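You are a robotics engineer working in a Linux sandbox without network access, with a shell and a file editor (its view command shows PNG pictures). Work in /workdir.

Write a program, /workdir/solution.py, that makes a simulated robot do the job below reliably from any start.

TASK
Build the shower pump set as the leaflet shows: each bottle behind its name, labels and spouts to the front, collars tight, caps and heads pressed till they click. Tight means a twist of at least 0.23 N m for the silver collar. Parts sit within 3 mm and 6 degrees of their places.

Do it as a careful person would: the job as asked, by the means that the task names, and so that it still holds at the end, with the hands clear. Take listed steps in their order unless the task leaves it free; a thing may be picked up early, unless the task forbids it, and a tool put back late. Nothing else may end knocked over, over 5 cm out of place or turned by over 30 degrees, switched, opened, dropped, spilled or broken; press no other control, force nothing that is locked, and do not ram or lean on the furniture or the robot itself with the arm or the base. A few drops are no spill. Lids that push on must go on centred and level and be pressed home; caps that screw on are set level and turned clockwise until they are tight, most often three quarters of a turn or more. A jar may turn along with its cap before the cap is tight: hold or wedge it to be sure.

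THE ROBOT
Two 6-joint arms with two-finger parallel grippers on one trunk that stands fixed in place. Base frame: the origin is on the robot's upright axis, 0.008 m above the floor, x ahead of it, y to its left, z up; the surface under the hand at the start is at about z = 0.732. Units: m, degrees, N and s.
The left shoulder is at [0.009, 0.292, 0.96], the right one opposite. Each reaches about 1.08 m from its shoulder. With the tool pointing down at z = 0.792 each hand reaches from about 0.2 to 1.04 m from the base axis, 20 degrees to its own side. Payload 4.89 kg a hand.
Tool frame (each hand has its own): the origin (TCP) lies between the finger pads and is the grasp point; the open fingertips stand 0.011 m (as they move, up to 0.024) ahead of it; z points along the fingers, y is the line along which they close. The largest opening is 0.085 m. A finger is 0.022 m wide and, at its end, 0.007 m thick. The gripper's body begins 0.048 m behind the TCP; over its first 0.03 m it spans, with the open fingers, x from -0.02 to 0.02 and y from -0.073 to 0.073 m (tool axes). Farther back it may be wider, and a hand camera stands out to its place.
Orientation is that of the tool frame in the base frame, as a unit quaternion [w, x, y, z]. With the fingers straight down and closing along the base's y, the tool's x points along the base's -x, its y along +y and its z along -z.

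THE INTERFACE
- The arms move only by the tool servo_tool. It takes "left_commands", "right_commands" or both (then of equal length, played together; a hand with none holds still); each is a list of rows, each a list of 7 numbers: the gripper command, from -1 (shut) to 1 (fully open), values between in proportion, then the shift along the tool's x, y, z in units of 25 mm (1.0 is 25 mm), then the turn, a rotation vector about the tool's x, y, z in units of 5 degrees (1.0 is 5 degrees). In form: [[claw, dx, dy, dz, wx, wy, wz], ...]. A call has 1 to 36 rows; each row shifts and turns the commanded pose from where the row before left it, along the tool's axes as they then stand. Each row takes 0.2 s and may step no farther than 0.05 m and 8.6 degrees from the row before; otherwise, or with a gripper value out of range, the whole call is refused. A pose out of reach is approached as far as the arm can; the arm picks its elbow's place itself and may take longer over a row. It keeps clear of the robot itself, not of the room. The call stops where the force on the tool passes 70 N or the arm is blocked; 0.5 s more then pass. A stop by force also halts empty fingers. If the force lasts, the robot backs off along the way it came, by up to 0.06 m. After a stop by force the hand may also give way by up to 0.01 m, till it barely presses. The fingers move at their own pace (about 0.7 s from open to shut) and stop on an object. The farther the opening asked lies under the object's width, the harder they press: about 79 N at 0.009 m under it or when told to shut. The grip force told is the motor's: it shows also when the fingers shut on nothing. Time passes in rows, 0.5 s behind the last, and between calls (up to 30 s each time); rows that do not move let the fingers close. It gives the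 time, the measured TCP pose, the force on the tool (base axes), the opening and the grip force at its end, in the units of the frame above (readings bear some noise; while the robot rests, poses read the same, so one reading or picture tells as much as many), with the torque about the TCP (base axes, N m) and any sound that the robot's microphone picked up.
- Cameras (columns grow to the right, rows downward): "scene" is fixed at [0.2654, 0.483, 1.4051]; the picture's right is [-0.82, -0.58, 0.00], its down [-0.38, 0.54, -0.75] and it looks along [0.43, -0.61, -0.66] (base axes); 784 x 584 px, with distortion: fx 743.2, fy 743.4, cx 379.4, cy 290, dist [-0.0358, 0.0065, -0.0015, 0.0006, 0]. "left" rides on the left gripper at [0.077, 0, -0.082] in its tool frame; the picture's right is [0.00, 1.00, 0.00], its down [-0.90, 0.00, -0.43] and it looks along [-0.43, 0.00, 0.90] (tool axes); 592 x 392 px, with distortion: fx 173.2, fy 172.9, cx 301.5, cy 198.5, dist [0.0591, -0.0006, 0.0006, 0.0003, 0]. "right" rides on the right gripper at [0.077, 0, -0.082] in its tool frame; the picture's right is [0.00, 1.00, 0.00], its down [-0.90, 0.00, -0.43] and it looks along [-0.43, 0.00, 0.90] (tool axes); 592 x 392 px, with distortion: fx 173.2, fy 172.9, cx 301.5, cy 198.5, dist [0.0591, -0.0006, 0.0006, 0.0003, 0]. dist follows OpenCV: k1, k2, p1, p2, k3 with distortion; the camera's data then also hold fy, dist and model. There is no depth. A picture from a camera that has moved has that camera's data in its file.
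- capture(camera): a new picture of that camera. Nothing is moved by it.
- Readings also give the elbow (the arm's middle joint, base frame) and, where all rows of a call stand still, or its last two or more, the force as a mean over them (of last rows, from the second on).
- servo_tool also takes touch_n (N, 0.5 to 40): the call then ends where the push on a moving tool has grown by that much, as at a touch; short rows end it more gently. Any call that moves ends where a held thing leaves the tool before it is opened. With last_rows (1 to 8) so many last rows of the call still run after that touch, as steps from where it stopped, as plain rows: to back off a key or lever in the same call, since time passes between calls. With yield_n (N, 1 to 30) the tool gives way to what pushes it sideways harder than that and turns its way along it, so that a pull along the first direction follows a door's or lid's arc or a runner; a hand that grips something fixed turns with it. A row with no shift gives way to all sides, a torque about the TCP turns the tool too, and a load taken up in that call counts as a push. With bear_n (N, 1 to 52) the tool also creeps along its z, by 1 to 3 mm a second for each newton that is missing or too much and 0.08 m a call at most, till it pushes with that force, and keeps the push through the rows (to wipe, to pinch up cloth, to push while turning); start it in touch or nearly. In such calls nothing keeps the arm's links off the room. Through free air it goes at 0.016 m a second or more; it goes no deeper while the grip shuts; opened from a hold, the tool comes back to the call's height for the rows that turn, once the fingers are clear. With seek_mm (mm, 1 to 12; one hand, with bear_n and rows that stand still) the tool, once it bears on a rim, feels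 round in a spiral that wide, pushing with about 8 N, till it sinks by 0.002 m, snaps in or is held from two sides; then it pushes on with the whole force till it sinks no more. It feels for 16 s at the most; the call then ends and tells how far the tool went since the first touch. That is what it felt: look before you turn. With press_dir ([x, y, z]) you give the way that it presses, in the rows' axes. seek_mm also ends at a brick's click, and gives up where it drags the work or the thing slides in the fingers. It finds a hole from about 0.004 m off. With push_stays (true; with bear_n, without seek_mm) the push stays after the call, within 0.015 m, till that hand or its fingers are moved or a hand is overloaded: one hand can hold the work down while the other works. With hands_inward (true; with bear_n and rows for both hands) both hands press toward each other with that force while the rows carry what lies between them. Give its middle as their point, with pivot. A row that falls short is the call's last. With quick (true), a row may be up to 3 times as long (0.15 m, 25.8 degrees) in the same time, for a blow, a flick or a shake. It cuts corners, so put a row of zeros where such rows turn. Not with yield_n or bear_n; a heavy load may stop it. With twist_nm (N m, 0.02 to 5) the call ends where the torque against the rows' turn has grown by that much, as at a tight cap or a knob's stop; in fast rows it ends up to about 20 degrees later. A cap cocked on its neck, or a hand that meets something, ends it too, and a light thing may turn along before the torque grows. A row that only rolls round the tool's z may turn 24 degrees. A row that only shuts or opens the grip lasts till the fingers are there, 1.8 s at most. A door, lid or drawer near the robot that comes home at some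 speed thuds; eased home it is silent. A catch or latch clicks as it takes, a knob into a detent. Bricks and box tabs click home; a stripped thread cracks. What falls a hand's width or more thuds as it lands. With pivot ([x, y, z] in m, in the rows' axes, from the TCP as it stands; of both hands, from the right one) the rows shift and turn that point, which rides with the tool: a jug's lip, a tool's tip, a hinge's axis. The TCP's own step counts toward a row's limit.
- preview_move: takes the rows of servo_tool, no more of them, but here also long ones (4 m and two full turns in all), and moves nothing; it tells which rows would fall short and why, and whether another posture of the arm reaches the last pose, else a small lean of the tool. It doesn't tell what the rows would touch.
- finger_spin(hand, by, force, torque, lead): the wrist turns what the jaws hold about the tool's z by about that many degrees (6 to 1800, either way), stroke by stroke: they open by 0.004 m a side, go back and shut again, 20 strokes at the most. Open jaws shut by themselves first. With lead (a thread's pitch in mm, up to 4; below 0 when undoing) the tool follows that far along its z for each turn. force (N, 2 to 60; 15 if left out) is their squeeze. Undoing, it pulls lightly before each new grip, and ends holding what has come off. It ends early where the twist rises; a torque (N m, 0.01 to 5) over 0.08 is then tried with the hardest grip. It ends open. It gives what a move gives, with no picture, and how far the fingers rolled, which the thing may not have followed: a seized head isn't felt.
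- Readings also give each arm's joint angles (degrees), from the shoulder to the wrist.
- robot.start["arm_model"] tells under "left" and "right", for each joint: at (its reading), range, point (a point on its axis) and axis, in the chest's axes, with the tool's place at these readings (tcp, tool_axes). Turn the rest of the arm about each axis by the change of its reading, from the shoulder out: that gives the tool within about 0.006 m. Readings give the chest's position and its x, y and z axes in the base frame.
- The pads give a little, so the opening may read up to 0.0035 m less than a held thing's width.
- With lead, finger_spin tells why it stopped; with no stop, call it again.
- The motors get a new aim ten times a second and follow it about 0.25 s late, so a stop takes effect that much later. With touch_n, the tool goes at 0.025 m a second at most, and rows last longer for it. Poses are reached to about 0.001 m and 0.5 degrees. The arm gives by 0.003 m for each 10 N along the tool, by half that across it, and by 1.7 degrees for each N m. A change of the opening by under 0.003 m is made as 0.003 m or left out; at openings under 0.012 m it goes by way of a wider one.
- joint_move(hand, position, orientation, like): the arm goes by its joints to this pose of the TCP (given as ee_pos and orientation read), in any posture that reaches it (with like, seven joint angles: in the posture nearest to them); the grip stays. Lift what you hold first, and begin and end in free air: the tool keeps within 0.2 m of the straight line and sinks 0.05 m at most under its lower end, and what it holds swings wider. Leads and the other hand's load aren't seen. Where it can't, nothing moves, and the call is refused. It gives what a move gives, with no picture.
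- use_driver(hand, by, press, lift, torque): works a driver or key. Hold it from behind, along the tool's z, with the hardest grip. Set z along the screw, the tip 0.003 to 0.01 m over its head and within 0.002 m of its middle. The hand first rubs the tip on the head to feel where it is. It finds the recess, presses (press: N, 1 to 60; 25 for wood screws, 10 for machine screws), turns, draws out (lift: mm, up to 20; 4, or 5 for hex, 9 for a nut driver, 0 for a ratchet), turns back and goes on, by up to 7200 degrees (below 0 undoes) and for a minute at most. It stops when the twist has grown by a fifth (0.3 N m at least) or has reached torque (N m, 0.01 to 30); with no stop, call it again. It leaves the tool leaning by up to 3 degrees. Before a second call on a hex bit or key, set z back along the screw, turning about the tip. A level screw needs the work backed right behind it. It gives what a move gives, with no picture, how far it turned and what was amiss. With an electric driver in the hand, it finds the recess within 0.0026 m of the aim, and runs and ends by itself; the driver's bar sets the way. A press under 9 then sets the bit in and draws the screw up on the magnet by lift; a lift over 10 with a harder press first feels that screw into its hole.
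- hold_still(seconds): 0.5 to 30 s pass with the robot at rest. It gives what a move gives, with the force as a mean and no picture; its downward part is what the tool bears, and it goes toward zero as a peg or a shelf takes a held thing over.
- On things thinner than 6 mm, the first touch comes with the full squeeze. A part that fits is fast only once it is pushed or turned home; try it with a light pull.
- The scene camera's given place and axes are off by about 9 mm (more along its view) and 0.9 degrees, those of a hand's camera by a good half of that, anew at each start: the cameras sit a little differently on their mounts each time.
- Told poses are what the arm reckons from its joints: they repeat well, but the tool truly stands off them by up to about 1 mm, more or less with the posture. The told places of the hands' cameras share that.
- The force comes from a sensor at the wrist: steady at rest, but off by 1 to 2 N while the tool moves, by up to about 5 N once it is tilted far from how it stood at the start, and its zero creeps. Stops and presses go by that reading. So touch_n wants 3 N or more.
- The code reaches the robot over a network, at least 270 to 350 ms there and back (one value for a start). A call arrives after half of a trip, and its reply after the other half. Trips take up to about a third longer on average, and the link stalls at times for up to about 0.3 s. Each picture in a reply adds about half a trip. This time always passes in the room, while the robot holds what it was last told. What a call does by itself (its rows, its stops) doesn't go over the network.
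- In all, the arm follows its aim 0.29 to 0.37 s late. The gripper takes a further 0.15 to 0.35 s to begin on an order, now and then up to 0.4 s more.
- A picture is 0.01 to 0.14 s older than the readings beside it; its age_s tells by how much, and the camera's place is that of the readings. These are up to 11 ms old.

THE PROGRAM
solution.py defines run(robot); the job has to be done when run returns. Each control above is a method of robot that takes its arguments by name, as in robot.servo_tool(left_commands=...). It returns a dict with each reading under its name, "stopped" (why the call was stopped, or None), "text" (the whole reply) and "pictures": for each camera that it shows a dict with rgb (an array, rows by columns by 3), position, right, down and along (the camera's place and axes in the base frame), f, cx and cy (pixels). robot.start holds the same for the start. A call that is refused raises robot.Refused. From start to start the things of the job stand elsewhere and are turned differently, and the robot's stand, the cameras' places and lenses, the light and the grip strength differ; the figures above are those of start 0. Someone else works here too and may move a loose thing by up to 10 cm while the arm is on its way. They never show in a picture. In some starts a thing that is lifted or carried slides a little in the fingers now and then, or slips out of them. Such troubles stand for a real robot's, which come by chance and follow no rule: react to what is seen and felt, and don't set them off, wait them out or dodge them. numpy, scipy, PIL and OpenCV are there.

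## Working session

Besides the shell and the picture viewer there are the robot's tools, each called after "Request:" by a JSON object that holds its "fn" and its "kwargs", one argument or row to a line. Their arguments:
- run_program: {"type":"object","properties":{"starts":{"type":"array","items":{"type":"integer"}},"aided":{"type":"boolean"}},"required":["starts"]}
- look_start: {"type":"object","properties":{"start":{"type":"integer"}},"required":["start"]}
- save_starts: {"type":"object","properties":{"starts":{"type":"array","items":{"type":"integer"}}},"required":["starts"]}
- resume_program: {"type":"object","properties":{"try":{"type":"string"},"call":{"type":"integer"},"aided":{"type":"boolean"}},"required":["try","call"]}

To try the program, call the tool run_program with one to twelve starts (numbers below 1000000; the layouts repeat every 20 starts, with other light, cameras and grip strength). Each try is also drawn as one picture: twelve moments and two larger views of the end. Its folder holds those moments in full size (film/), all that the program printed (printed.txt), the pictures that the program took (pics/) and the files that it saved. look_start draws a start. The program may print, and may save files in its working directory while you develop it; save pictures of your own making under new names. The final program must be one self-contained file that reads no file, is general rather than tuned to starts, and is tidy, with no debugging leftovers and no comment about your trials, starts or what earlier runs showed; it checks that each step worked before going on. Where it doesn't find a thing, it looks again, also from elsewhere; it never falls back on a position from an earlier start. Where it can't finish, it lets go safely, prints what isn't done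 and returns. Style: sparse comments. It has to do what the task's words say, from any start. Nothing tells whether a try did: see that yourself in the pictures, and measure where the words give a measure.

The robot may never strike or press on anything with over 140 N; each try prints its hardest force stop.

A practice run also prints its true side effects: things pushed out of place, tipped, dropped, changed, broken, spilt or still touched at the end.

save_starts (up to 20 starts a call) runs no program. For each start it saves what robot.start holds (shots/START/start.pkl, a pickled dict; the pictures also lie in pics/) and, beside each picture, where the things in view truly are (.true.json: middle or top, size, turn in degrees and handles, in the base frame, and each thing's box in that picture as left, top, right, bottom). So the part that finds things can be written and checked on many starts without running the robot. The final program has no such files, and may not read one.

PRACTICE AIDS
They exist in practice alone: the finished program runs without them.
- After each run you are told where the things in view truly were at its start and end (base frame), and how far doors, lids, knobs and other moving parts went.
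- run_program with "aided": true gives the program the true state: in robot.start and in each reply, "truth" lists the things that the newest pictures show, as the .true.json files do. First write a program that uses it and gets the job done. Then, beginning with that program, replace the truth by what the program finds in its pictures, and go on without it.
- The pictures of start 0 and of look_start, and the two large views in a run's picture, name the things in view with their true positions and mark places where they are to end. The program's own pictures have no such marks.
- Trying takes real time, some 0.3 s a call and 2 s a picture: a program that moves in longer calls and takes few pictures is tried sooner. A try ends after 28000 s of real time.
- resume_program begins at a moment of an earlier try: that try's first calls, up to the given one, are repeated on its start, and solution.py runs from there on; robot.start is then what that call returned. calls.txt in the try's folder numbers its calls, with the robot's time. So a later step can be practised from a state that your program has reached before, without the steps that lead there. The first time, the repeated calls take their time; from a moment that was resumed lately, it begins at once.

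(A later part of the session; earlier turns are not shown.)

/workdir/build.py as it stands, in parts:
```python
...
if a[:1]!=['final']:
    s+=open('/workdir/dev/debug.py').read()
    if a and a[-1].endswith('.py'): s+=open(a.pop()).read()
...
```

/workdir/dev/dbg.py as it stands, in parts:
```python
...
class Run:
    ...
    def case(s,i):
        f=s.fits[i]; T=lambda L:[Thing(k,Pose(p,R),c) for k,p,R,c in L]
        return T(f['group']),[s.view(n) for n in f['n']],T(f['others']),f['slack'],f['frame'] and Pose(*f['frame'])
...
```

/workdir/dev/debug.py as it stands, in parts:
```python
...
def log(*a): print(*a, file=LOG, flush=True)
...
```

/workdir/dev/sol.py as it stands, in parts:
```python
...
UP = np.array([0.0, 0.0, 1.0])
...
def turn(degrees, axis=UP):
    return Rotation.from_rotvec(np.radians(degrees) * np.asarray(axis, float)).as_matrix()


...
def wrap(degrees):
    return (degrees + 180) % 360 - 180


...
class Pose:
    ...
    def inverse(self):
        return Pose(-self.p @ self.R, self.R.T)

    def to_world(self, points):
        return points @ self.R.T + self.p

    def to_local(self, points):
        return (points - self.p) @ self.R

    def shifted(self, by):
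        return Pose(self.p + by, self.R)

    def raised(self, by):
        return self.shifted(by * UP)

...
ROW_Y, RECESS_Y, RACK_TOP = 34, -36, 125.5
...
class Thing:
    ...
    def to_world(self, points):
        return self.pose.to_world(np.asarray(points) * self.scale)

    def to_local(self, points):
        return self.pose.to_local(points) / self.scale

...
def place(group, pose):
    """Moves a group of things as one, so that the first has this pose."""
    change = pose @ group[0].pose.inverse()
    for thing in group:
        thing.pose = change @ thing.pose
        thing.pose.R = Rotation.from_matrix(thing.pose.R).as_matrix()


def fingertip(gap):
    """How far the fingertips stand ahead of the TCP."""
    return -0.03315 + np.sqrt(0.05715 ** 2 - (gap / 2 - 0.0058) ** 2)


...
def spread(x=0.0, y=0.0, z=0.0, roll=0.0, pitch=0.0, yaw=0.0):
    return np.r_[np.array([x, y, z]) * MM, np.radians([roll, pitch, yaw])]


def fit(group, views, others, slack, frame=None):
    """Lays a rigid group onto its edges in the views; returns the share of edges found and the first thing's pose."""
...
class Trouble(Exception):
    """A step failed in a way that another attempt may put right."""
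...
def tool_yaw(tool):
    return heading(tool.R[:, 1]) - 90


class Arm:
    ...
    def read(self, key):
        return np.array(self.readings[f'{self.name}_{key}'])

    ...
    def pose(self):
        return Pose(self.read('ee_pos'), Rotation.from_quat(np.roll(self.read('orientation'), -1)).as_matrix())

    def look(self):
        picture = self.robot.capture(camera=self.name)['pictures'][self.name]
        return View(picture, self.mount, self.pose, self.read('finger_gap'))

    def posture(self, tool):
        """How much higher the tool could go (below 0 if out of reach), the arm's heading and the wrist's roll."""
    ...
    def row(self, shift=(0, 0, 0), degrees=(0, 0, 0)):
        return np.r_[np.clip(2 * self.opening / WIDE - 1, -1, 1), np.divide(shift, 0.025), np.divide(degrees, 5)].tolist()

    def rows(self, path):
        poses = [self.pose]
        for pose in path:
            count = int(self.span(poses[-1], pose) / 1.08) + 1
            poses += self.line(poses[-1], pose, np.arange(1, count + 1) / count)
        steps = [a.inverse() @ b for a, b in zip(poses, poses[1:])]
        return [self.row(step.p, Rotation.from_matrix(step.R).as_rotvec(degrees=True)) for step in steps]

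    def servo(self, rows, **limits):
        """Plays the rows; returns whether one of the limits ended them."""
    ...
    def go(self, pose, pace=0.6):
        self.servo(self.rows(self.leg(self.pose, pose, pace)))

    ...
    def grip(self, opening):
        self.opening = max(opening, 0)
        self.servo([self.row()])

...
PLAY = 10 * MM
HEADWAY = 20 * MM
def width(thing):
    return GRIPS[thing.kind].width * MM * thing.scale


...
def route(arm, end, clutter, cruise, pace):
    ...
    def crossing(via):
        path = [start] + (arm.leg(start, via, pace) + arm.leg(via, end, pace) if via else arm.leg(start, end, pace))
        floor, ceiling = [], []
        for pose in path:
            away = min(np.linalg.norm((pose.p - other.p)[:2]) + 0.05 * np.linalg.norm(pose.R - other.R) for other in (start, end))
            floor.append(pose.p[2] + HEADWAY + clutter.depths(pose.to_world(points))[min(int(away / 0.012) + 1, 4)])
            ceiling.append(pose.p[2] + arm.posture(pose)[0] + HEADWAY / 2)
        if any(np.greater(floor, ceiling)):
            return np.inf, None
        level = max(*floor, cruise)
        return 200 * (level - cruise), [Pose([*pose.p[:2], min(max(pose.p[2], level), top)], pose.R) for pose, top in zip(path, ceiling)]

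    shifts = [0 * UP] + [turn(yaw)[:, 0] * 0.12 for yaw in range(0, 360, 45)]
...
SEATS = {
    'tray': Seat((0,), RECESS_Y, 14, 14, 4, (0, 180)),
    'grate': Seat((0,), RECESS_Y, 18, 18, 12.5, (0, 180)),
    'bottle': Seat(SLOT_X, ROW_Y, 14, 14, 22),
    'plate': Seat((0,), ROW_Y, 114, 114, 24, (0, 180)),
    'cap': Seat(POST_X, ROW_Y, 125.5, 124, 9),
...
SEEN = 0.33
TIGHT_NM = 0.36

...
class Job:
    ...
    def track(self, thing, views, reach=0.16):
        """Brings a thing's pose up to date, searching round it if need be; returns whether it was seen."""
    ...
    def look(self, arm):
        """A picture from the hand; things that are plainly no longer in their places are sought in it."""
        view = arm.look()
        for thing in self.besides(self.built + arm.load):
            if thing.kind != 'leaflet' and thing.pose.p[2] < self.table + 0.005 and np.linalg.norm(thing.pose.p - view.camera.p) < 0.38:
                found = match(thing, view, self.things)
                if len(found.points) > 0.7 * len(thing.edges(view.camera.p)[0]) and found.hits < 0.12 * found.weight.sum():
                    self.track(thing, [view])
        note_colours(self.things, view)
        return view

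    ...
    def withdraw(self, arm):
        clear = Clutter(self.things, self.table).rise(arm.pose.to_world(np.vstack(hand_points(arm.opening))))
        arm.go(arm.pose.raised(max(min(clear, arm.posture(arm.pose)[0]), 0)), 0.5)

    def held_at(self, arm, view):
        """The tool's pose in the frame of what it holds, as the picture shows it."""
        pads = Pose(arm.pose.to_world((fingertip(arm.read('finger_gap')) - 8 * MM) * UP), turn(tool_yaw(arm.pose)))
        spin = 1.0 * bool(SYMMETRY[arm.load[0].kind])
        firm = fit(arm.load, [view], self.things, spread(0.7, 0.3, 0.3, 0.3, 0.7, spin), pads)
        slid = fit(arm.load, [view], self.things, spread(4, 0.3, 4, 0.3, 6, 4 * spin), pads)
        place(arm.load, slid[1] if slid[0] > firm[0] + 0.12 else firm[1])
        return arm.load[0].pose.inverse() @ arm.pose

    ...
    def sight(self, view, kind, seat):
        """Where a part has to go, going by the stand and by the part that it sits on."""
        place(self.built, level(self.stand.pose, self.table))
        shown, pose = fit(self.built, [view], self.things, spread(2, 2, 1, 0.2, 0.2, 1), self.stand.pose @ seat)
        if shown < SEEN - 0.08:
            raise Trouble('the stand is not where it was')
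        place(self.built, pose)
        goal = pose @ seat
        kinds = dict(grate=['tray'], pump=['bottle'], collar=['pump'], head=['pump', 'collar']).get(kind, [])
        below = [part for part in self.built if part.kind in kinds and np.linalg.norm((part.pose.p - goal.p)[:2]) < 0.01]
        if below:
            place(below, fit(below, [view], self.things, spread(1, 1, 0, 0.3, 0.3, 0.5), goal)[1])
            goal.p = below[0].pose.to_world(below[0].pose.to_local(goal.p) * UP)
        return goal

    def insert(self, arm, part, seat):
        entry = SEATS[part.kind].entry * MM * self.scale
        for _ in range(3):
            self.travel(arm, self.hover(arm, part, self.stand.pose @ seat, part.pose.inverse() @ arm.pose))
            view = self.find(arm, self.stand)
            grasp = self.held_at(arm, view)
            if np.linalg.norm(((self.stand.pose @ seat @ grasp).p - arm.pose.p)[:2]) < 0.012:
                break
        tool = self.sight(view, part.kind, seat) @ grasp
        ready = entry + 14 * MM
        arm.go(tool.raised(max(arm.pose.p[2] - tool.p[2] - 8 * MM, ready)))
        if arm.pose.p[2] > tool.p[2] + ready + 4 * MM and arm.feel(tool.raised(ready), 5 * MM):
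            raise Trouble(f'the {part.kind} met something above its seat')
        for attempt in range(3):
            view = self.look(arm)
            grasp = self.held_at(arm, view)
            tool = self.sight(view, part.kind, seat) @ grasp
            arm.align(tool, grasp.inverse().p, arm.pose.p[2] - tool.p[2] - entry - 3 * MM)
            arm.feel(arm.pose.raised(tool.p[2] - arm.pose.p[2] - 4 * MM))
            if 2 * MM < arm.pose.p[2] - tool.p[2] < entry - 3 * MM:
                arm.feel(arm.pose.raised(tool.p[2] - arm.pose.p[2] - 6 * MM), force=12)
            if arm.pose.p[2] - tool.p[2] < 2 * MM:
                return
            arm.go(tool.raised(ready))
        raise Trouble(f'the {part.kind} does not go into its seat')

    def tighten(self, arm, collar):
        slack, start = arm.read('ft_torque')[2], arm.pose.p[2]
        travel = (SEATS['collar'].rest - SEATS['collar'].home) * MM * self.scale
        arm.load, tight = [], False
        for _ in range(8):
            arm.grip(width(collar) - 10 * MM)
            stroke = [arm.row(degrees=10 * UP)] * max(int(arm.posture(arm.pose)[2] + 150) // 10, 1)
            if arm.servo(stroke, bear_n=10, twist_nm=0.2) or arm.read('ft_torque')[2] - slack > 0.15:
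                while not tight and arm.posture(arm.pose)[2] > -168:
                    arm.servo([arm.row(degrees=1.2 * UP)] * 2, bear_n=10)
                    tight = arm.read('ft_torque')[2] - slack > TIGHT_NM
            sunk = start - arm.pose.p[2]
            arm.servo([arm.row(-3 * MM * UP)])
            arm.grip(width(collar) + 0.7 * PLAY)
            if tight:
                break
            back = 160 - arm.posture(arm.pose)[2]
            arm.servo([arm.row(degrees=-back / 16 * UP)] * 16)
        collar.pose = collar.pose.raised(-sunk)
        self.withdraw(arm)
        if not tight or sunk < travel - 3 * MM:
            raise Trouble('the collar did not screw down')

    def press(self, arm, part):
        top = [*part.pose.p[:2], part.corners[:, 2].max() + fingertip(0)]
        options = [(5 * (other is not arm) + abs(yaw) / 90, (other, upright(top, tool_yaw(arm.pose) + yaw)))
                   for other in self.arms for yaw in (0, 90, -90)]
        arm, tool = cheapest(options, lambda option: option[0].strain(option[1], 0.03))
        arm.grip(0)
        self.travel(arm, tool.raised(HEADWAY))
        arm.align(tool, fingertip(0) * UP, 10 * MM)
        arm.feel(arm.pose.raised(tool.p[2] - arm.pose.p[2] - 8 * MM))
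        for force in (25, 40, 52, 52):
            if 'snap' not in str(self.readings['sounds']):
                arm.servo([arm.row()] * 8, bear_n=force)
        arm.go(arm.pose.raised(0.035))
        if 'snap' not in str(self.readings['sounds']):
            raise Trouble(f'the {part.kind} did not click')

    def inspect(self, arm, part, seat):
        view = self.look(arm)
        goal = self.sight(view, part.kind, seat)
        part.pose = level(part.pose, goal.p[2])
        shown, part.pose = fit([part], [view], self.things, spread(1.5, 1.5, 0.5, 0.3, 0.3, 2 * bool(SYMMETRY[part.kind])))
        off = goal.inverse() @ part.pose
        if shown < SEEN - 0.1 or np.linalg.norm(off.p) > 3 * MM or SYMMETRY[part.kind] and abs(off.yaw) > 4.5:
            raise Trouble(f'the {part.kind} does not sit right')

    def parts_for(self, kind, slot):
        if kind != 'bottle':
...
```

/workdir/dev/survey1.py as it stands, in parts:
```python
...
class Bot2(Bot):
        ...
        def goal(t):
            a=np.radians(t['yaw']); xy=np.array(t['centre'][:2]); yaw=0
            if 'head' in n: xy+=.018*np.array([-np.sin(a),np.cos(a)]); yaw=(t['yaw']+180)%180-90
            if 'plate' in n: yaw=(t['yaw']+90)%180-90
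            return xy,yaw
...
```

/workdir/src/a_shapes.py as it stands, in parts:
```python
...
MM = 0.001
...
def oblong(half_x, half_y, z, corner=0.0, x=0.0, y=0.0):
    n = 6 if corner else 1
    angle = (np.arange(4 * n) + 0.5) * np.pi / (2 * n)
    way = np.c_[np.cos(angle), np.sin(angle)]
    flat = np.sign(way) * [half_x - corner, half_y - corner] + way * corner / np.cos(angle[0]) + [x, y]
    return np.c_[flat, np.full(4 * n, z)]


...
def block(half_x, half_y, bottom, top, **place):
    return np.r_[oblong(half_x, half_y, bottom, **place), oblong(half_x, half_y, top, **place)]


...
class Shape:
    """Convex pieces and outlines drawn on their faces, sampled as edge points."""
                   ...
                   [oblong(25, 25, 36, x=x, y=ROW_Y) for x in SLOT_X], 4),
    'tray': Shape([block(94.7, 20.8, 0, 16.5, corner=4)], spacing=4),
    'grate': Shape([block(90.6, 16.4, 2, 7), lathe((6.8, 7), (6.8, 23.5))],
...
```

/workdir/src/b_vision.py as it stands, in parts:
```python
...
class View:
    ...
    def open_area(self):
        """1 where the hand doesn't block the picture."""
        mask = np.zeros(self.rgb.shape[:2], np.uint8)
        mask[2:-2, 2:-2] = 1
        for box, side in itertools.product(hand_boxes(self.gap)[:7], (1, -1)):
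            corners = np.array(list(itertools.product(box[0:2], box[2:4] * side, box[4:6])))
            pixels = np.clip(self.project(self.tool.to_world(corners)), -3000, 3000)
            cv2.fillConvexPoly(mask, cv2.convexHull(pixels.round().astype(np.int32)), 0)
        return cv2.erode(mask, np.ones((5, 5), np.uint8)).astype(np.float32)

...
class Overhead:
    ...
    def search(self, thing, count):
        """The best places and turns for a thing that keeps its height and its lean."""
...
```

```bash
cd /workdir && sed -n '334,373p;497,529p;604,669p;795,841p' runs/018_start20/log.txt | cut -c1-170
```

```text
== install @193 cap 0
 pick @193 left cap 693.0 172.5 732.2 y3 t0 [0.0 0.0 27.4 y-150 t180]
   #194 t392 l travel n17 g29 -> 693.1 172.4 903.7 y32.6 F -0.5 0.7 1.2 T 0.02 gap 28.5/0  
  fit159 @195 track cap 0.61 d 0.1 -0.3 -0.0 r 0.0 0.0 -0.0
   #196 t394 l go n5 g29 -> 693.2 172.5 795.9 y32.6 F -0.3 0.5 0.9 T 0.02 gap 28.5/0  
   #197 t397 l feel n8 g29 touch_n=5 -> 693.4 172.4 760.6 y32.6 F -0.1 0.6 0.8 T 0.01 gap 28.5/0  
  fit160 @198 track cap 0.42 d -1.3 -0.0 0.0 r 0.0 0.0 -0.0
   #199 t399 l grip n1 g10 -> 693.3 172.4 760.7 y32.6 F 0.1 0.6 0.9 T 0.01 gap 18.7/68  
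 insert @199 left cap 692.1 171.6 732.2 y3 t0 [-111.2 34.4 126.9 y60 t0]
   #200 t404 l travel n18 g10 -> 488.0 -57.0 917.3 y-6.4 F -0.2 1.0 0.5 T 0.01 gap 18.7/68  
  fit165 @201 track stand 0.55 d 0.7 -0.3 0.0 r -0.0 -0.0 -0.1
  fit170 @201 held_at cap 0.40 d 0.6 0.1 0.1 r 0.0 -0.1 0.0
  fit171 @201 held_at cap 0.42 d 0.7 0.1 0.2 r 0.0 -0.1 0.0
  fit172 @201 sight stand 0.56 d -0.1 0.0 -0.2 r 0.0 -0.1 0.0
   #202 t407 l go n2 g10 -> 487.9 -58.2 911.1 y-7.0 F 0.1 0.9 0.7 T 0.01 gap 18.7/67  
  fit173 @203 held_at cap 0.29 d 0.0 0.0 0.0 r 0.0 -0.0 0.0
  fit174 @203 held_at cap 0.22 d 4.4 -0.0 2.7 r -0.0 -1.1 0.0
  fit175 @203 sight stand 0.54 d 0.0 -0.4 -0.2 r 0.0 -0.1 -0.0
   #204 t408 l align n1 g10 -> 487.8 -58.2 909.2 y-6.5 F 0.0 0.8 0.5 T 0.02 gap 18.7/68  
   #205 t410 l align n1 g10 -> 487.6 -59.3 907.1 y-6.5 F -0.3 0.8 0.8 T 0.01 gap 18.7/68  
   #206 t411 l align n1 g10 -> 488.9 -58.3 904.8 y-6.5 F -0.2 1.0 0.3 T 0.02 gap 18.7/68  
   #207 t412 l align n1 g10 -> 487.7 -58.2 903.0 y-6.5 F -0.3 1.2 0.2 T 0.0 gap 18.7/68  
   #208 t413 l align n1 g10 -> 487.7 -59.2 900.7 y-7.0 F 0.2 0.6 0.3 T 0.01 gap 18.7/68  
   #209 t414 l align n1 g10 -> 488.7 -58.4 899.0 y-6.5 F -0.1 0.8 0.4 T 0.02 gap 18.7/68  
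   #210 t416 l feel n7 g10 touch_n=5 -> 488.4 -58.4 887.7 y-6.5 F -0.1 1.1 2.0 T 0.04 gap 18.7/69 stopped in row 7 (left hand): the force on the tool changed by as much 
 release @210 left
   #211 t418 l grip n1 g27 -> 488.3 -58.4 887.7 y-6.5 F -0.1 0.9 0.8 T 0.04 gap 27.2/0  
   #212 t420 l go n3 g27 -> 489.4 -58.6 923.5 y-6.5 F -0.2 0.7 0.1 T 0.0 gap 27.2/0  
 inspect @212 left cap 487.7 -58.2 859.3 y-37 t0 [-111.2 34.4 126.9 y60 t0]
  fit176 @213 sight stand 0.56 d -0.3 0.2 -0.2 r 0.0 -0.1 -0.0
  fit177 @213 inspect cap 0.43 d 0.2 0.0 0.1 r -0.0 0.0 0.0
  OFF cap -0.1 0.7 0.1 0.1
 press @213 left cap 487.9 -58.2 859.0 y-37 t0
   #214 t422 l grip n1 g0 -> 489.4 -58.6 923.3 y-6.5 F -0.4 0.7 0.0 T -0.01 gap 0.0/60  
   #215 t425 l travel n8 g0 -> 487.4 -58.3 924.0 y-6.5 F 0.1 0.8 -0.3 T 0.01 gap 0.0/61  
   #216 t426 l align n1 g0 -> 487.7 -58.2 921.7 y-6.5 F -0.2 0.8 0.3 T 0.01 gap 0.0/60  
   #217 t429 l feel n11 g0 touch_n=5 -> 487.7 -58.7 903.2 y-6.5 F -0.1 0.7 2.0 T 0.02 gap 0.0/60 stopped in row 10 (left hand): the force on the tool changed by as muc 
   #218 t431 l press n8 g0 bear_n=25 -> 487.6 -58.6 901.9 y-6.7 F -5.4 5.3 26.9 T -0.02 gap 0.0/73  snap
   #219 t433 l go n3 g0 -> 487.5 -57.8 925.6 y-6.5 F 0.3 0.8 0.1 T 0.02 gap 0.0/60  

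== install @301 pump 0
 pick @301 right pump 736.4 -391.6 859.1 y65 t0 [0.0 0.0 33.1 y180 t180]
   #302 t569 r travel n16 g24 -> 735.8 -393.1 939.9 y64.8 F -0.2 0.0 -0.3 T 0.01 gap 24.0/0  
  fit226 @303 track pump 0.57 d -0.0 0.5 0.0 r 0.0 0.0 0.0
   #304 t571 r go n2 g24 -> 736.1 -390.8 940.1 y65.4 F 0.1 -0.3 -0.4 T 0.0 gap 24.0/0  
   #305 t574 r feel n10 g24 touch_n=5 -> 736.0 -391.7 892.4 y65.4 F -0.1 -0.2 -0.6 T -0.01 gap 24.0/0  
  fit231 @306 track pump 0.39 d -0.5 -0.1 -0.0 r 0.0 0.0 0.0
   #307 t576 r grip n1 g10 -> 736.0 -391.6 892.5 y65.4 F 0.0 -0.4 0.1 T -0.01 gap 14.0/25  
 insert @307 right pump 735.9 -391.9 859.1 y65 t0 [-62.7 34.4 139.0 y90 t0]
   #308 t582 r travel n21 g10 -> 482.5 -105.9 1035.7 y-6.7 F 0.0 -0.6 -0.7 T 0.0 gap 14.0/24  
  fit236 @309 track stand 0.59 d -0.1 0.9 0.0 r 0.0 0.0 0.0
  fit241 @309 held_at pump 0.48 d 1.1 0.1 0.2 r 0.3 -0.2 -0.0
  fit242 @309 held_at pump 0.52 d -0.9 0.2 4.7 r 0.3 -0.1 -0.0
  fit243 @309 sight stand 0.60 d 0.0 -0.3 0.2 r 0.1 -0.1 -0.0
  fit244 @309 sight bottle 0.41 d 0.7 -0.4 0.0 r 0.1 -0.0 -0.0
   #310 t585 r go n2 g10 -> 481.6 -105.6 1027.8 y-6.7 F 0.2 -0.4 -0.1 T 0.01 gap 14.0/24  
   #311 t590 r feel n17 g10 touch_n=5 -> 481.5 -105.4 946.6 y-6.7 F 0.4 -0.5 -0.4 T 0.01 gap 14.0/24  
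  fit245 @312 held_at pump 0.36 d 0.3 -0.1 0.1 r -0.0 0.9 0.0
  fit246 @312 held_at pump 0.37 d -1.7 -0.1 3.1 r -0.0 1.0 0.0
  fit247 @312 sight stand 0.63 d -0.7 -0.5 0.3 r 0.1 -0.0 0.1
  fit248 @312 sight bottle 0.44 d 0.9 0.2 0.0 r 0.2 -0.0 -0.1
   #313 t592 r align n1 g10 -> 482.5 -105.5 944.4 y-6.1 F 0.1 0.0 0.0 T 0.0 gap 14.0/24  
   #314 t593 r align n1 g10 -> 482.6 -105.5 942.3 y-6.7 F 0.3 0.0 0.0 T -0.01 gap 14.0/24  
   #315 t597 r feel n17 g10 touch_n=5 -> 482.1 -105.4 904.5 y-6.7 F -0.6 -0.2 0.9 T 0.0 gap 14.0/24 stopped in row 17 (right hand): the force on the tool changed by as mu
 release @315 right
   #316 t598 r grip n1 g22 -> 482.0 -105.4 904.5 y-6.5 F -0.3 -0.2 -0.1 T 0.0 gap 22.0/0  
   #317 t600 r go n4 g22 -> 481.6 -105.8 953.9 y-6.8 F 0.4 -0.1 -0.7 T -0.02 gap 22.0/0  
 inspect @317 right pump 482.8 -105.5 871.4 y-7 t1 [-62.7 34.4 139.0 y90 t0]
  fit249 @318 sight stand 0.64 d 0.2 -0.4 0.4 r 0.1 -0.1 -0.0
  fit250 @318 sight bottle 0.64 d 0.2 0.6 0.0 r 0.2 -0.0 -0.0
  fit251 @318 inspect pump 0.58 d -0.6 -0.1 -0.0 r -0.0 -0.1 0.0
  OFF pump -0.3 0.3 0.0 -0.1

== install @360 collar 0
 pick @360 left collar 644.9 51.5 732.2 y0 t0 [0.0 0.0 28.1 y180 t180]
   #361 t689 r park n20 g22 -> 377.8 -619.6 1079.8 y-0.5 F -0.2 -0.2 -0.4 T -0.03 gap 22.7/0  
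   #362 t695 l travel n21 g42 -> 644.0 51.8 901.3 y0.2 F -0.6 1.4 0.4 T 0.02 gap 42.0/0  
  fit300 @363 track collar 0.54 d -0.4 -0.1 0.0 r 0.0 0.0 -0.0
  fit301 @363 sightings collar 0.54 d 1.5 -0.1 0.0 r 0.0 0.0 0.0
   #364 t698 l go n6 g42 -> 644.8 51.6 790.1 y0.2 F -0.2 1.0 1.0 T 0.03 gap 42.0/0  
   #365 t700 l feel n6 g42 touch_n=5 -> 643.9 51.8 759.8 y-0.3 F -0.2 0.8 1.0 T 0.02 gap 42.0/0  
  fit305 @366 track collar 0.64 d -0.4 -0.2 0.0 r 0.0 0.0 0.0
   #367 t702 l grip n1 g26 -> 643.9 51.7 760.2 y-0.3 F -0.4 0.6 0.7 T 0.02 gap 32.0/48  
 insert @367 left collar 644.1 51.7 732.2 y0 t0 [-62.7 34.4 138.5 y90 t0]
   #368 t708 l travel n20 g26 -> 483.5 -107.0 958.1 y-6.8 F 0.1 1.2 0.1 T 0.03 gap 32.0/49  
  fit306 @369 track stand 0.52 d -0.2 -0.0 -0.0 r 0.0 0.0 0.0
  fit308 @369 sightings stand 0.52 d -1.4 -0.9 0.0 r 0.0 0.0 0.0
  fit311 @369 held_at collar 0.64 d 0.1 0.1 -0.4 r -0.0 -0.3 0.0
  fit312 @369 held_at collar 0.70 d 1.8 0.1 -2.9 r -0.0 -1.8 0.0
  fit313 @369 sight stand 0.54 d 1.1 -0.4 -1.0 r -0.1 0.2 -0.1
  fit314 @369 sight pump 0.56 d -0.3 -0.3 0.0 r 0.0 -0.1 0.0
   #370 t711 l go n2 g26 -> 482.8 -106.4 950.2 y-6.8 F -0.2 1.1 0.5 T 0.02 gap 32.0/49  
   #371 t712 l feel n2 g26 touch_n=5 -> 481.5 -106.2 941.9 y-7.3 F -0.1 0.6 0.4 T 0.02 gap 32.0/48  
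  fit315 @372 held_at collar 0.60 d 0.3 0.2 -0.2 r -0.0 -0.1 0.0
  fit316 @372 held_at collar 0.62 d 1.8 0.2 -2.3 r -0.0 -1.3 0.0
  fit317 @372 sight stand 0.54 d 0.7 0.4 -0.9 r -0.2 0.3 0.0
  fit318 @372 sight pump 0.68 d -0.2 -0.0 0.0 r -0.0 -0.0 0.0
   #373 t714 l align n1 g26 -> 481.5 -106.0 939.8 y-7.3 F -0.4 0.1 0.5 T 0.02 gap 32.0/48  
   #374 t715 l align n1 g26 -> 482.3 -106.1 938.0 y-6.8 F -0.3 0.3 0.4 T 0.02 gap 32.0/48  
   #375 t716 l align n1 g26 -> 481.3 -105.8 935.5 y-7.3 F 0.0 0.7 0.8 T 0.02 gap 32.0/48  
   #376 t717 l align n1 g26 -> 482.1 -105.9 933.5 y-6.8 F 0.3 1.2 0.8 T 0.02 gap 32.0/48  
   #377 t718 l align n1 g26 -> 481.9 -106.0 931.5 y-7.3 F -0.7 1.0 1.0 T 0.03 gap 32.0/48  
   #378 t720 l align n1 g26 -> 481.8 -107.0 930.5 y-6.8 F -0.3 0.7 1.0 T 0.03 gap 32.0/48  
   #379 t724 l feel n15 g26 touch_n=5 -> 480.9 -106.8 899.4 y-6.8 F -0.5 0.8 1.8 T 0.03 gap 32.0/48 stopped in row 15 (left hand): the force on the tool changed by as muc
 tighten @379 left collar 481.5 -106.6 870.8 y-6 t0
   #380 t725 l grip n1 g22 -> 481.2 -106.9 899.5 y-6.8 F 0.6 0.6 0.9 T 0.0 gap 32.0/81  
   #381 t730 l tighten n18 g22 bear_n=10 twist_nm=0.2 -> 482.0 -107.3 897.9 y173.0 F -0.5 1.5 10.9 T 0.04 gap 32.0/80  
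   #382 t731 l tighten n1 g22 -> 481.8 -106.5 898.0 y173.0 F 1.3 -1.0 3.0 T 0.05 gap 32.0/80  
   #383 t733 l grip n1 g39 -> 481.2 -106.5 896.7 y173.0 F -0.4 0.5 1.1 T 0.01 gap 38.7/0  
   #384 t737 l tighten n16 g39 -> 481.1 -106.6 896.2 y120.4 F -0.7 0.8 0.3 T 0.02 gap 38.7/0  
   #385 t739 l grip n1 g22 -> 481.1 -106.6 896.4 y120.3 F -0.6 0.9 0.7 T 0.02 gap 31.5/71  
   #386 t746 l tighten n31 g22 bear_n=10 twist_nm=0.2 -> 481.4 -106.9 893.9 y170.4 F 0.7 2.0 8.8 T 0.04 gap 31.5/71  
   #387 t747 l tighten n1 g22 -> 481.8 -106.8 894.0 y170.4 F -0.4 1.2 4.9 T 0.04 gap 31.5/71  
   #388 t749 l grip n1 g39 -> 481.7 -106.7 894.0 y170.4 F -0.7 0.8 0.6 T 0.02 gap 39.3/0  
   #389 t753 l tighten n16 g39 -> 481.3 -106.8 892.3 y120.3 F -0.8 0.7 0.5 T 0.01 gap 39.3/0  
   #390 t755 l grip n1 g22 -> 481.3 -106.8 892.4 y120.3 F -0.6 0.6 1.0 T 0.01 gap 32.0/70  
   #391 t762 l tighten n31 g22 bear_n=10 twist_nm=0.2 -> 481.4 -106.7 889.7 y170.4 F 0.0 0.7 8.8 T 0.05 gap 32.0/70  
   #392 t763 l tighten n1 g22 -> 481.6 -106.9 889.8 y170.4 F -0.3 0.7 5.5 T 0.04 gap 32.0/70  
   #393 t766 l grip n1 g39 -> 481.6 -106.8 889.8 y170.4 F -0.4 1.3 1.2 T 0.02 gap 38.7/0  
   #394 t770 l tighten n16 g39 -> 481.0 -106.5 888.1 y120.4 F -0.3 0.6 1.1 T 0.01 gap 38.7/0  
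   #395 t771 l grip n1 g22 -> 481.0 -106.5 888.0 y120.2 F -0.6 0.9 1.1 T 0.01 gap 32.5/76  
   #396 t778 l tighten n30 g22 bear_n=10 twist_nm=0.2 -> 481.0 -107.1 885.3 y-179.9 F -0.9 1.3 8.4 T 0.05 gap 32.5/76  
   #397 t780 l tighten n1 g22 -> 481.6 -106.7 885.4 y-179.9 F -0.7 -0.6 3.4 T 0.04 gap 32.5/76  
   #398 t781 l grip n1 g39 -> 480.4 -106.4 883.5 y-179.9 F -1.1 0.8 0.9 T 0.01 gap 38.7/0  
   #399 t785 l tighten n16 g39 -> 480.8 -106.4 884.0 y120.3 F -0.5 0.2 0.8 T 0.02 gap 38.7/0  
   #400 t787 l grip n1 g22 -> 480.7 -106.4 883.9 y120.1 F -0.2 0.5 1.0 T 0.02 gap 32.5/75  
   #401 t790 l tighten n30 g22 bear_n=10 twist_nm=0.2 -> 481.6 -106.4 883.5 y46.2 F -0.2 0.6 1.5 T -0.54 gap 32.5/74 stopped in row 10 (left hand): the torque grew by the
   #402 t791 l tighten n2 g22 bear_n=10 -> 482.0 -106.9 883.3 y45.0 F -1.1 0.9 11.7 T 0.07 gap 32.5/74  
   #403 t792 l tighten n2 g22 bear_n=10 -> 482.0 -106.5 883.4 y42.7 F -1.0 1.1 9.9 T 0.15 gap 32.5/74  
   #404 t794 l tighten n2 g22 bear_n=10 -> 482.1 -106.6 883.3 y41.6 F -2.3 1.7 10.1 T 0.73 gap 32.5/75  
   #405 t795 l tighten n1 g22 -> 482.1 -106.5 883.4 y41.2 F -1.3 1.0 4.0 T 0.73 gap 32.5/75  
   #406 t796 l grip n1 g39 -> 482.0 -106.5 881.8 y40.1 F -0.7 0.9 1.5 T 0.03 gap 38.7/0  
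   #407 t798 l go n5 g39 -> 481.6 -105.6 951.4 y40.1 F -0.9 0.8 0.4 T 0.01 gap 38.7/0  
 inspect @407 left collar 481.5 -106.6 854.7 y-6 t0 [-62.7 34.4 129.2 y90 t0]
  fit319 @408 sight stand 0.51 d 0.7 -0.2 -0.9 r 0.1 0.3 0.2
  fit320 @408 sight pump 0.32 d -0.8 -0.2 0.0 r -0.0 -0.1 0.0
  fit321 @408 inspect collar 0.43 d 0.2 -0.3 0.0 r -0.0 0.0 -0.0
  OFF collar 0.9 -0.3 0.0 0.1

== install @497 head 0
 pick @497 right head 582.8 -328.3 732.2 y-56 t0 [0.0 0.0 27.8 y-90 t180]
   #498 t1018 l park n30 g39 -> 381.9 620.2 1075.1 y0.1 F -1.3 0.5 0.0 T 0.03 gap 38.7/0  
   #499 t1023 r travel n15 g32 -> 582.8 -328.4 902.2 y33.6 F -0.4 -0.9 -0.5 T 0.0 gap 32.0/0  
  fit366 @500 track head 0.77 d -0.1 0.3 0.0 r 0.0 0.0 -0.3
   #501 t1025 r go n5 g32 -> 582.5 -328.5 795.7 y33.6 F 0.0 -0.9 -0.4 T -0.01 gap 32.0/0  
   #502 t1028 r feel n8 g32 touch_n=5 -> 582.1 -328.5 759.0 y33.6 F -0.1 -0.4 -0.4 T 0.01 gap 32.0/0  
  fit367 @503 track head 0.56 d -0.5 0.1 0.0 r 0.0 0.0 0.1
  fit368 @503 sightings head 0.56 d 0.6 0.4 0.0 r 0.0 0.0 0.1
  fit370 @503 sightings head 0.42 d 1.4 -0.6 0.0 r 0.0 0.0 -0.7
   #504 t1031 r grip n1 g15 -> 582.2 -328.5 759.3 y33.6 F 0.0 -0.1 -0.7 T 0.0 gap 22.0/50  
 insert @504 right head 582.3 -328.5 732.2 y-56 t0 [-62.7 34.4 174.9 y-0 t0]
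   #505 t1036 r travel n20 g15 -> 480.9 -106.6 954.8 y-6.7 F 0.1 -0.3 -0.6 T -0.01 gap 22.0/49  
  fit372 @506 track stand 0.57 d 0.4 1.8 0.0 r -0.0 0.0 -0.1
  fit377 @506 held_at head 0.68 d 0.3 0.1 0.0 r 0.0 0.0 0.1
  fit378 @506 held_at head 0.68 d 0.7 0.1 -0.4 r 0.0 -0.4 0.1
  fit379 @506 sight stand 0.60 d 0.4 0.3 -0.8 r -0.3 0.2 -0.2
  fit380 @506 sight pump 0.52 d -0.7 -0.4 0.0 r -0.0 -0.0 -0.0
   #507 t1040 r go n2 g15 -> 481.3 -105.7 950.2 y-7.1 F 0.5 -0.2 -1.1 T 0.0 gap 22.0/50  
  fit381 @508 held_at head 0.67 d -0.0 0.0 -0.1 r 0.0 0.0 -0.0
  fit382 @508 held_at head 0.67 d 0.5 0.0 -0.9 r 0.0 -0.3 0.0
  fit383 @508 sight stand 0.58 d 0.6 1.1 -0.8 r -0.3 0.3 0.1
  fit384 @508 sight pump 0.46 d -0.1 -0.0 0.0 r 0.0 -0.0 0.0
   #509 t1041 r align n1 g15 -> 481.6 -104.8 948.2 y-7.1 F 0.3 -0.9 -0.6 T 0.0 gap 22.0/49  
   #510 t1042 r align n1 g15 -> 480.2 -105.5 946.4 y-7.1 F 0.1 -0.3 -0.5 T 0.0 gap 22.0/50  
   #511 t1044 r align n1 g15 -> 481.2 -105.8 944.1 y-7.1 F -0.2 -0.4 -0.5 T -0.02 gap 22.0/50  
   #512 t1045 r align n1 g15 -> 480.4 -104.6 942.2 y-7.1 F -0.1 -0.4 -0.6 T -0.01 gap 22.0/49  
   #513 t1046 r align n1 g15 -> 481.6 -104.8 940.0 y-7.1 F 0.0 -0.7 -0.4 T -0.01 gap 22.0/50  
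   #514 t1047 r align n1 g15 -> 480.4 -105.3 939.7 y-7.1 F -0.2 -0.4 -0.4 T 0.01 gap 22.0/50  
   #515 t1049 r feel n5 g15 touch_n=5 -> 480.6 -105.4 932.5 y-7.1 F 0.1 -0.4 -0.6 T -0.01 gap 22.0/50 stopped in row 5 (right hand): the force on the tool changed by as m
 release @515 right
   #516 t1051 r grip n1 g30 -> 480.7 -105.4 932.5 y-7.1 F 0.3 -0.3 -0.7 T -0.01 gap 30.0/0  
   #517 t1053 r go n3 g30 -> 481.0 -105.1 969.0 y-7.1 F 0.2 -0.5 -1.0 T -0.03 gap 30.0/0  
 inspect @517 right head 480.8 -105.5 905.4 y-97 t1 [-62.7 34.4 174.9 y-0 t0]
  fit385 @518 sight stand 0.53 d 1.0 1.0 -0.5 r -0.3 0.2 -0.0
  fit386 @518 sight pump 0.40 d -0.6 0.4 -0.0 r 0.0 -0.0 -0.0
  fit387 @518 inspect head 0.78 d -0.3 0.4 -0.3 r -0.0 -0.1 0.2
  OFF head 1.0 -2.3 -0.3 0.3
 press @518 right head 480.5 -105.1 906.4 y-97 t0
   #519 t1055 r grip n1 g0 -> 481.0 -105.1 968.9 y-7.1 F 0.1 -0.4 -0.8 T -0.03 gap 0.0/64  
   #520 t1058 r travel n8 g0 -> 481.0 -105.3 969.8 y-7.1 F 0.1 -0.4 -0.8 T -0.03 gap 0.0/64  
   #521 t1059 r align n1 g0 -> 480.3 -105.2 968.2 y-7.1 F -0.1 -0.1 -0.9 T -0.03 gap 0.0/64  
   #522 t1060 r align n1 g0 -> 480.7 -104.9 966.2 y-7.1 F -0.3 -0.3 -1.0 T -0.01 gap 0.0/64  
   #523 t1063 r feel n10 g0 touch_n=5 -> 480.9 -104.8 949.2 y-7.1 F 0.1 -0.1 -0.2 T 0.0 gap 0.0/64 stopped in row 10 (right hand): the force on the tool changed by as mu 
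   #524 t1065 r press n8 g0 bear_n=25 -> 481.5 -104.6 943.9 y-7.1 F -2.3 -1.2 25.0 T 0.0 gap 0.0/73  snap
   #525 t1067 r go n3 g0 -> 480.5 -105.3 968.2 y-7.1 F 0.0 -0.1 -0.9 T -0.03 gap 0.0/63  
```

```bash
cd /workdir && python - <<'E'
import re
def sub(f,a,b):
    s=open(f).read(); assert s.count(a)==1,(f,a,s.count(a)); open(f,'w').write(s.replace(a,b))
sub('src/a_shapes.py',"Shape([block(94.7, 20.8, 0, 16.5, corner=4)], spacing=4)","Shape([block(94.2, 20.6, 0, 16, corner=4)], [oblong(91.7, 18.2, 16, 2)], 4)")
sub('src/b_vision.py',"""            corners = np.array(list(itertools.product(box[0:2], box[2:4] * side, box[4:6])))
""","""            inner = box[2] and max(box[2], min(self.gap / 2, 13 * MM))
            corners = np.array(list(itertools.product(box[0:2], (inner * side, box[3] * side), box[4:6])))
""")
E
cat > dev/ed.py <<'E'
def sub(f,a,b):
    import glob
    f=glob.glob(f'/workdir/src/{f}_*.py')[0] if len(f)==1 else f
    s=open(f).read(); assert s.count(a)==1,(f,a,s.count(a)); open(f,'w').write(s.replace(a,b))
def method(f,name,new,indent='    '):
    import glob,re
    f=glob.glob(f'/workdir/src/{f}_*.py')[0]; s=open(f).read()
    m=re.search(rf'^{indent}def {name}\(.*\n(?:(?:{indent}    .*)?\n)*?(?=\n*(?:{indent}\S|\S|\Z))',s,re.M); assert m,name
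    open(f,'w').write(s[:m.start()]+new.lstrip('\n')+s[m.end():])
E
cd /workdir && OMP_NUM_THREADS=1 python dev/dbg.py 018_start20 160 170 231 241 245 305 311 377
```

```text
(no output)
```

View /workdir/pics/m.png

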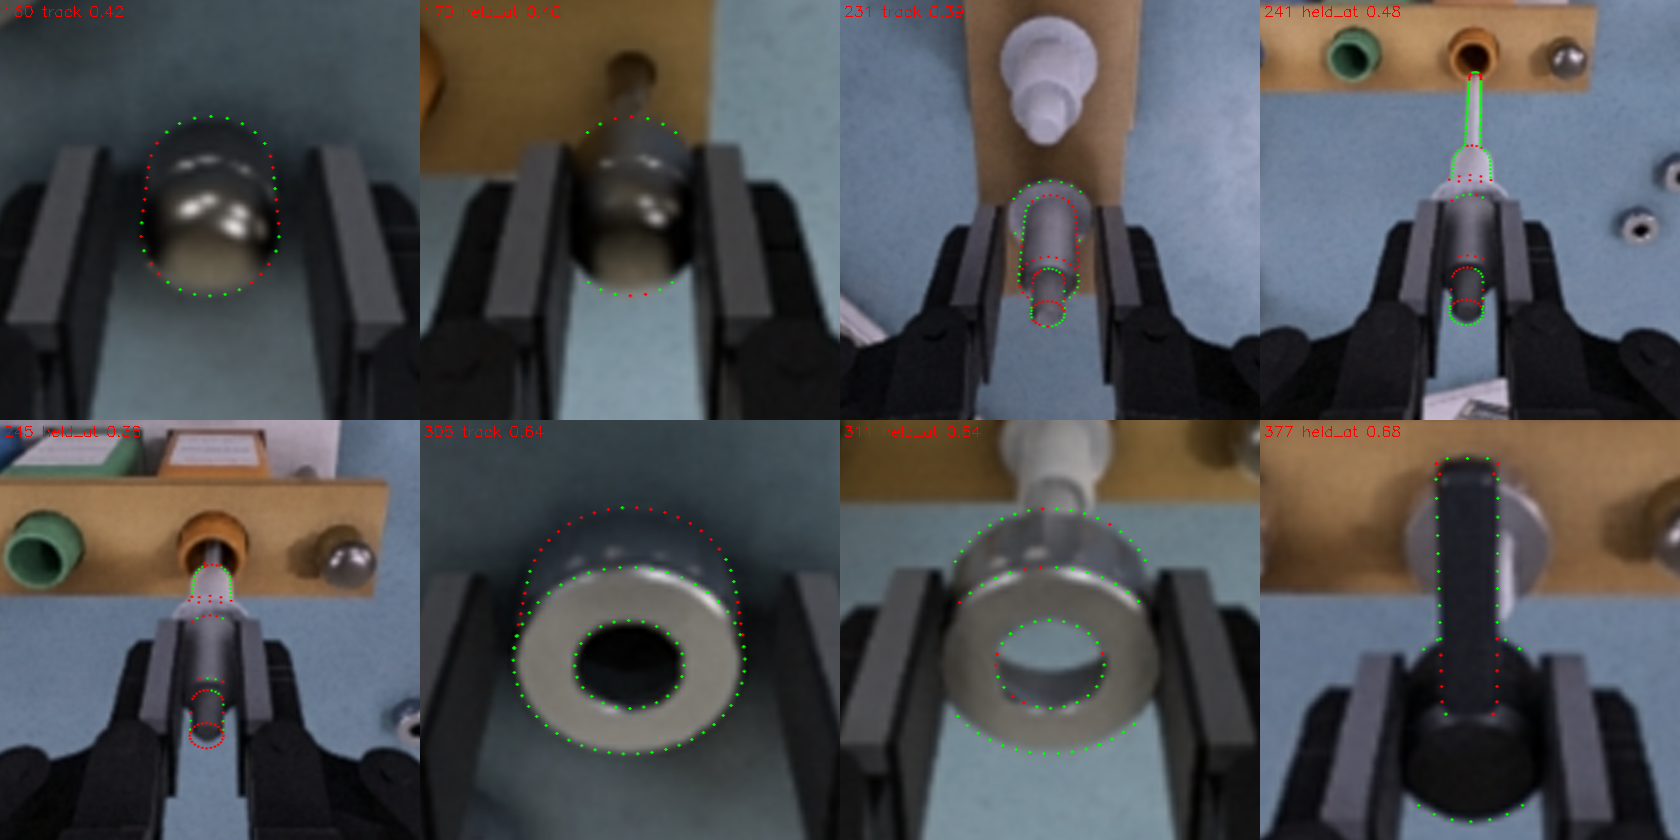

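```bash
cd /workdir && cat > /tmp/e1.py <<'E'
import sys; sys.path.insert(0,'/workdir/dev')
from ed import *
method('c','align','''
    def align(self, goal, point):
        """Brings a point of the tool over its place at the goal, in shrinking steps because of the joints' play."""
        for gain in (0.8, 0.5, 0.35):
            here = self.pose.to_world(point)
            error, twist = (goal.to_world(point) - here)[:2], wrap(tool_yaw(goal) - tool_yaw(self.pose))
            if np.linalg.norm(error) < 0.4 * MM and abs(twist) < 0.3:
                break
            self.servo(self.rows([Pose(here + [*(gain * error), -MM], turn(gain * twist)) @ self.pose.shifted(-here)]))
''')
sub('d','''        if any(np.greater(floor, ceiling)):
            return np.inf, None
        level = max(*floor, cruise)
        return 200 * (level - cruise), [Pose([*pose.p[:2], min(max(pose.p[2], level), top)], pose.R) for pose, top in zip(path, ceiling)]
''','''        level, pinch = max(*floor, cruise), max(*np.subtract(floor, ceiling), 0) / 2
        path = [Pose([*pose.p[:2], min(max(pose.p[2], level), top + pinch)], pose.R) for pose, top in zip(path, ceiling)]
        return 200 * (level - cruise) + 5000 * pinch if pinch < 0.75 * HEADWAY else np.inf, path
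''')
sub('e','''        view = arm.look()
        if not self.track(thing, [view]) or np.linalg.norm((thing.pose @ grasp).p - tool.p) > 0.004:
''','''        self.track(thing, [arm.look()])
        if np.linalg.norm((thing.pose @ grasp).p - tool.p) > 0.004:
''')
sub('e','slid[0] > firm[0] + 0.12 else','slid[0] > max(firm[0] + 0.15, 0.42) else')
sub('e','''            place(below, fit(below, [view], self.things, spread(1, 1, 0, 0.3, 0.3, 0.5), goal)[1])
            goal.p = below[0].pose.to_world(below[0].pose.to_local(goal.p) * UP)
''','''            support = fit(below, [view], self.things, spread(0.7, 0.7, 0, 0.2, 0.2, 0.3), goal)[1]
            goal.p = support.to_world(support.to_local(goal.p) * UP)
''')
sub('e','''        for attempt in range(3):
            view = self.look(arm)
            grasp = self.held_at(arm, view)
            tool = self.sight(view, part.kind, seat) @ grasp
            arm.align(tool, grasp.inverse().p, arm.pose.p[2] - tool.p[2] - entry - 3 * MM)
''','''        for attempt in range(9):
            view = self.look(arm)
            grasp = self.held_at(arm, view)
            tool = self.sight(view, part.kind, seat).shifted(turn(137 * attempt)[0] * 0.7 * MM * attempt ** 0.5) @ grasp
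            if arm.span(arm.pose, Pose([*tool.p[:2], arm.pose.p[2]], tool.R)) > 0.1:
                arm.go(tool.raised(ready))
            arm.align(tool, grasp.inverse().p)
''')
sub('e','ready = entry + 14 * MM','ready = entry + 11 * MM')
sub('e','arm.align(tool, fingertip(0) * UP, 10 * MM)','arm.align(tool, fingertip(0) * UP)')
method('e','tighten','''
    def tighten(self, arm, collar):
        """Screws a collar down in strokes, slowly near the end, until the wrist feels the twist."""
        idle, top = arm.read('ft_torque')[2], arm.pose.p[2]
        arm.load, turned, sunk, snug, twist = [], 0, 0.0, False, 0.0
        arm.grip(width(collar) - 10 * MM)
        while twist < TIGHT_NM and turned < 2 * THREAD_DEGREES:
            room, before = arm.posture(arm.pose)[2] + 160, arm.pose.p[2]
            if room < 20 - 18 * snug:
                arm.servo([arm.row(-4 * MM * UP)])
                arm.grip(width(collar) + 0.7 * PLAY)
                arm.servo([arm.row((before - top + sunk) * UP)] + [arm.row(degrees=(room - 320) / 16 * UP)] * 16)
                arm.grip(width(collar) - 10 * MM)
                continue
            if snug:
                arm.servo([arm.row(degrees=0.7 * UP)] * 2, bear_n=10)
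            else:
                free = THREAD_DEGREES - 90 - turned
                step, span = (10, min(room - 10, free)) if free > 10 else (2.5, min(room - 10, 90))
                snug = arm.servo([arm.row(degrees=step * UP)] * int(span / step), bear_n=10, twist_nm=0.2)
            turned += room - 160 - arm.posture(arm.pose)[2] + snug * 20
            sunk += before - arm.pose.p[2]
            twist = arm.read('ft_torque')[2] - idle
            snug = snug or twist > 0.15
        arm.servo([arm.row(-4 * MM * UP)])
        arm.grip(width(collar) + 0.7 * PLAY)
        collar.pose = collar.pose.raised(-sunk)
        self.withdraw(arm)
        log(f'  TIGHT {twist:.2f} turned {turned:.0f} sunk {sunk*1e3:.1f}')
        if twist < TIGHT_NM or sunk < (SEATS['collar'].rest - SEATS['collar'].home - 3) * MM * self.scale:
            raise Trouble('the collar did not screw down')
''')
sub('e','TIGHT_NM = 0.36','TIGHT_NM, THREAD_DEGREES = 0.36, 1150')
sub('e','''            raise Trouble(f'the {part.kind} does not sit right')
''','''            raise Trouble(f'the {part.kind} does not sit right')
        part.pose = goal @ level(off, 0)
''')
E
python /tmp/e1.py && grep -n "tighten n.. g22 bear" runs/018_start20/log.txt | cut -c1-150; cat > /tmp/t.py <<'E'
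import sys; sys.path.insert(0,'/workdir/dev')
from dbg import *
for r in ('018_start20','018_start21','018_start26','018_start34'):
    R=Run(r); out=[]
    for i,f in enumerate(R.fits):
        if f['who'] in('sight','inspect') and f['group'][0][0]=='tray' and len(out)<9:
            g,V,o,sl,fr=R.case(i); st=[t for t in o if t.kind=='stand'][0]
            nom=st.pose@Pose(np.array([0,RECESS_Y,14])*MM*st.scale); g[0].pose=nom
            sh,p=fit(g,V,o,spread(.7,.7,0,.2,.2,.3),nom); d=nom.inverse()@p; out.append(f"{f['who'][0]}{i}:{sh:.2f}({d.p[0]*1e3:.1f},{d.p[1]*1e3:.1f})")
    print(r,*out)
E
OMP_NUM_THREADS=1 python /tmp/t.py
```

```text
637:   #381 t730 l tighten n18 g22 bear_n=10 twist_nm=0.2 -> 482.0 -107.3 897.9 y173.0 F -0.5 1.5 10.9 T 0.04 gap 32.0/80  
642:   #386 t746 l tighten n31 g22 bear_n=10 twist_nm=0.2 -> 481.4 -106.9 893.9 y170.4 F 0.7 2.0 8.8 T 0.04 gap 31.5/71  
647:   #391 t762 l tighten n31 g22 bear_n=10 twist_nm=0.2 -> 481.4 -106.7 889.7 y170.4 F 0.0 0.7 8.8 T 0.05 gap 32.0/70  
652:   #396 t778 l tighten n30 g22 bear_n=10 twist_nm=0.2 -> 481.0 -107.1 885.3 y-179.9 F -0.9 1.3 8.4 T 0.05 gap 32.5/76  
657:   #401 t790 l tighten n30 g22 bear_n=10 twist_nm=0.2 -> 481.6 -106.4 883.5 y46.2 F -0.2 0.6 1.5 T -0.54 gap 32.5/74 stopped in row 10 (left hand)
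702:   #428 t838 l tighten n18 g22 bear_n=10 twist_nm=0.2 -> 474.3 -168.7 899.0 y173.5 F -1.2 2.0 9.4 T 0.06 gap 32.0/81  
707:   #433 t853 l tighten n30 g22 bear_n=10 twist_nm=0.2 -> 474.1 -169.3 895.0 y176.1 F 0.0 1.8 8.8 T 0.06 gap 32.5/76  
712:   #438 t869 l tighten n30 g22 bear_n=10 twist_nm=0.2 -> 474.4 -169.6 890.9 y175.9 F -0.9 2.9 10.5 T 0.06 gap 32.5/74  
717:   #443 t885 l tighten n31 g22 bear_n=10 twist_nm=0.2 -> 474.2 -169.3 887.1 y165.9 F -1.5 2.9 8.6 T 0.07 gap 32.5/75  
722:   #448 t896 l tighten n30 g22 bear_n=10 twist_nm=0.2 -> 474.1 -168.9 885.0 y31.0 F -0.2 0.2 1.4 T -0.53 gap 32.5/74 stopped in row 11 (left hand)
762:   #470 t942 l tighten n19 g22 bear_n=10 twist_nm=0.2 -> 466.9 -231.3 899.1 y163.4 F -0.3 1.9 8.6 T 0.06 gap 32.0/80  
767:   #475 t958 l tighten n30 g22 bear_n=10 twist_nm=0.2 -> 467.2 -231.5 895.2 y172.4 F 0.0 0.9 10.1 T 0.07 gap 32.5/78  
772:   #480 t974 l tighten n30 g22 bear_n=10 twist_nm=0.2 -> 466.9 -231.6 891.4 y172.1 F -1.2 2.4 9.7 T 0.05 gap 32.5/74  
777:   #485 t990 l tighten n30 g22 bear_n=10 twist_nm=0.2 -> 466.8 -231.8 886.2 y172.4 F -0.7 1.5 9.3 T 0.05 gap 32.5/76  
782:   #490 t1001 l tighten n31 g22 bear_n=10 twist_nm=0.2 -> 467.2 -230.9 883.7 y31.1 F -0.3 0.2 0.8 T -0.51 gap 32.5/75 stopped in row 10 (left hand
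018_start20 i14:0.62(1.2,0.3) s25:0.46(0.3,-0.3) s29:0.42(0.2,-0.2) s33:0.46(0.5,-0.1) s37:0.52(0.7,0.1) s46:0.50(0.8,0.1) s50:0.48(0.8,0.2) s52:0.53(1.0,1.6)
018_start21 i10:0.57(0.8,-0.3) s17:0.48(0.2,-0.7) s21:0.48(0.1,-0.9) s25:0.47(0.1,-0.8) s29:0.49(0.0,-0.8) s42:0.45(0.1,-0.7) s46:0.51(0.1,-0.7) s50:0.45(-0.0,-0.6) s54:0.50(0.0,-0.4)
018_start26 i14:0.56(1.2,0.2) s21:0.46(0.7,-1.0) s25:0.51(0.6,-1.0) s29:0.52(0.7,-1.0) s33:0.49(0.6,-1.1) s42:0.44(0.6,-1.3) s46:0.52(0.6,-1.0) s50:0.49(0.6,-1.0) s54:0.48(0.6,-0.8)
018_start34 i17:0.45(0.3,-0.1) s27:0.26(0.3,0.0) s31:0.11(-0.2,3.9) s35:0.23(0.9,1.3) s39:0.38(-0.4,3.6) s52:0.24(0.5,-1.4) s56:0.43(-0.2,3.6) s60:0.15(-0.7,2.9) s64:0.31(0.1,2.3)
```

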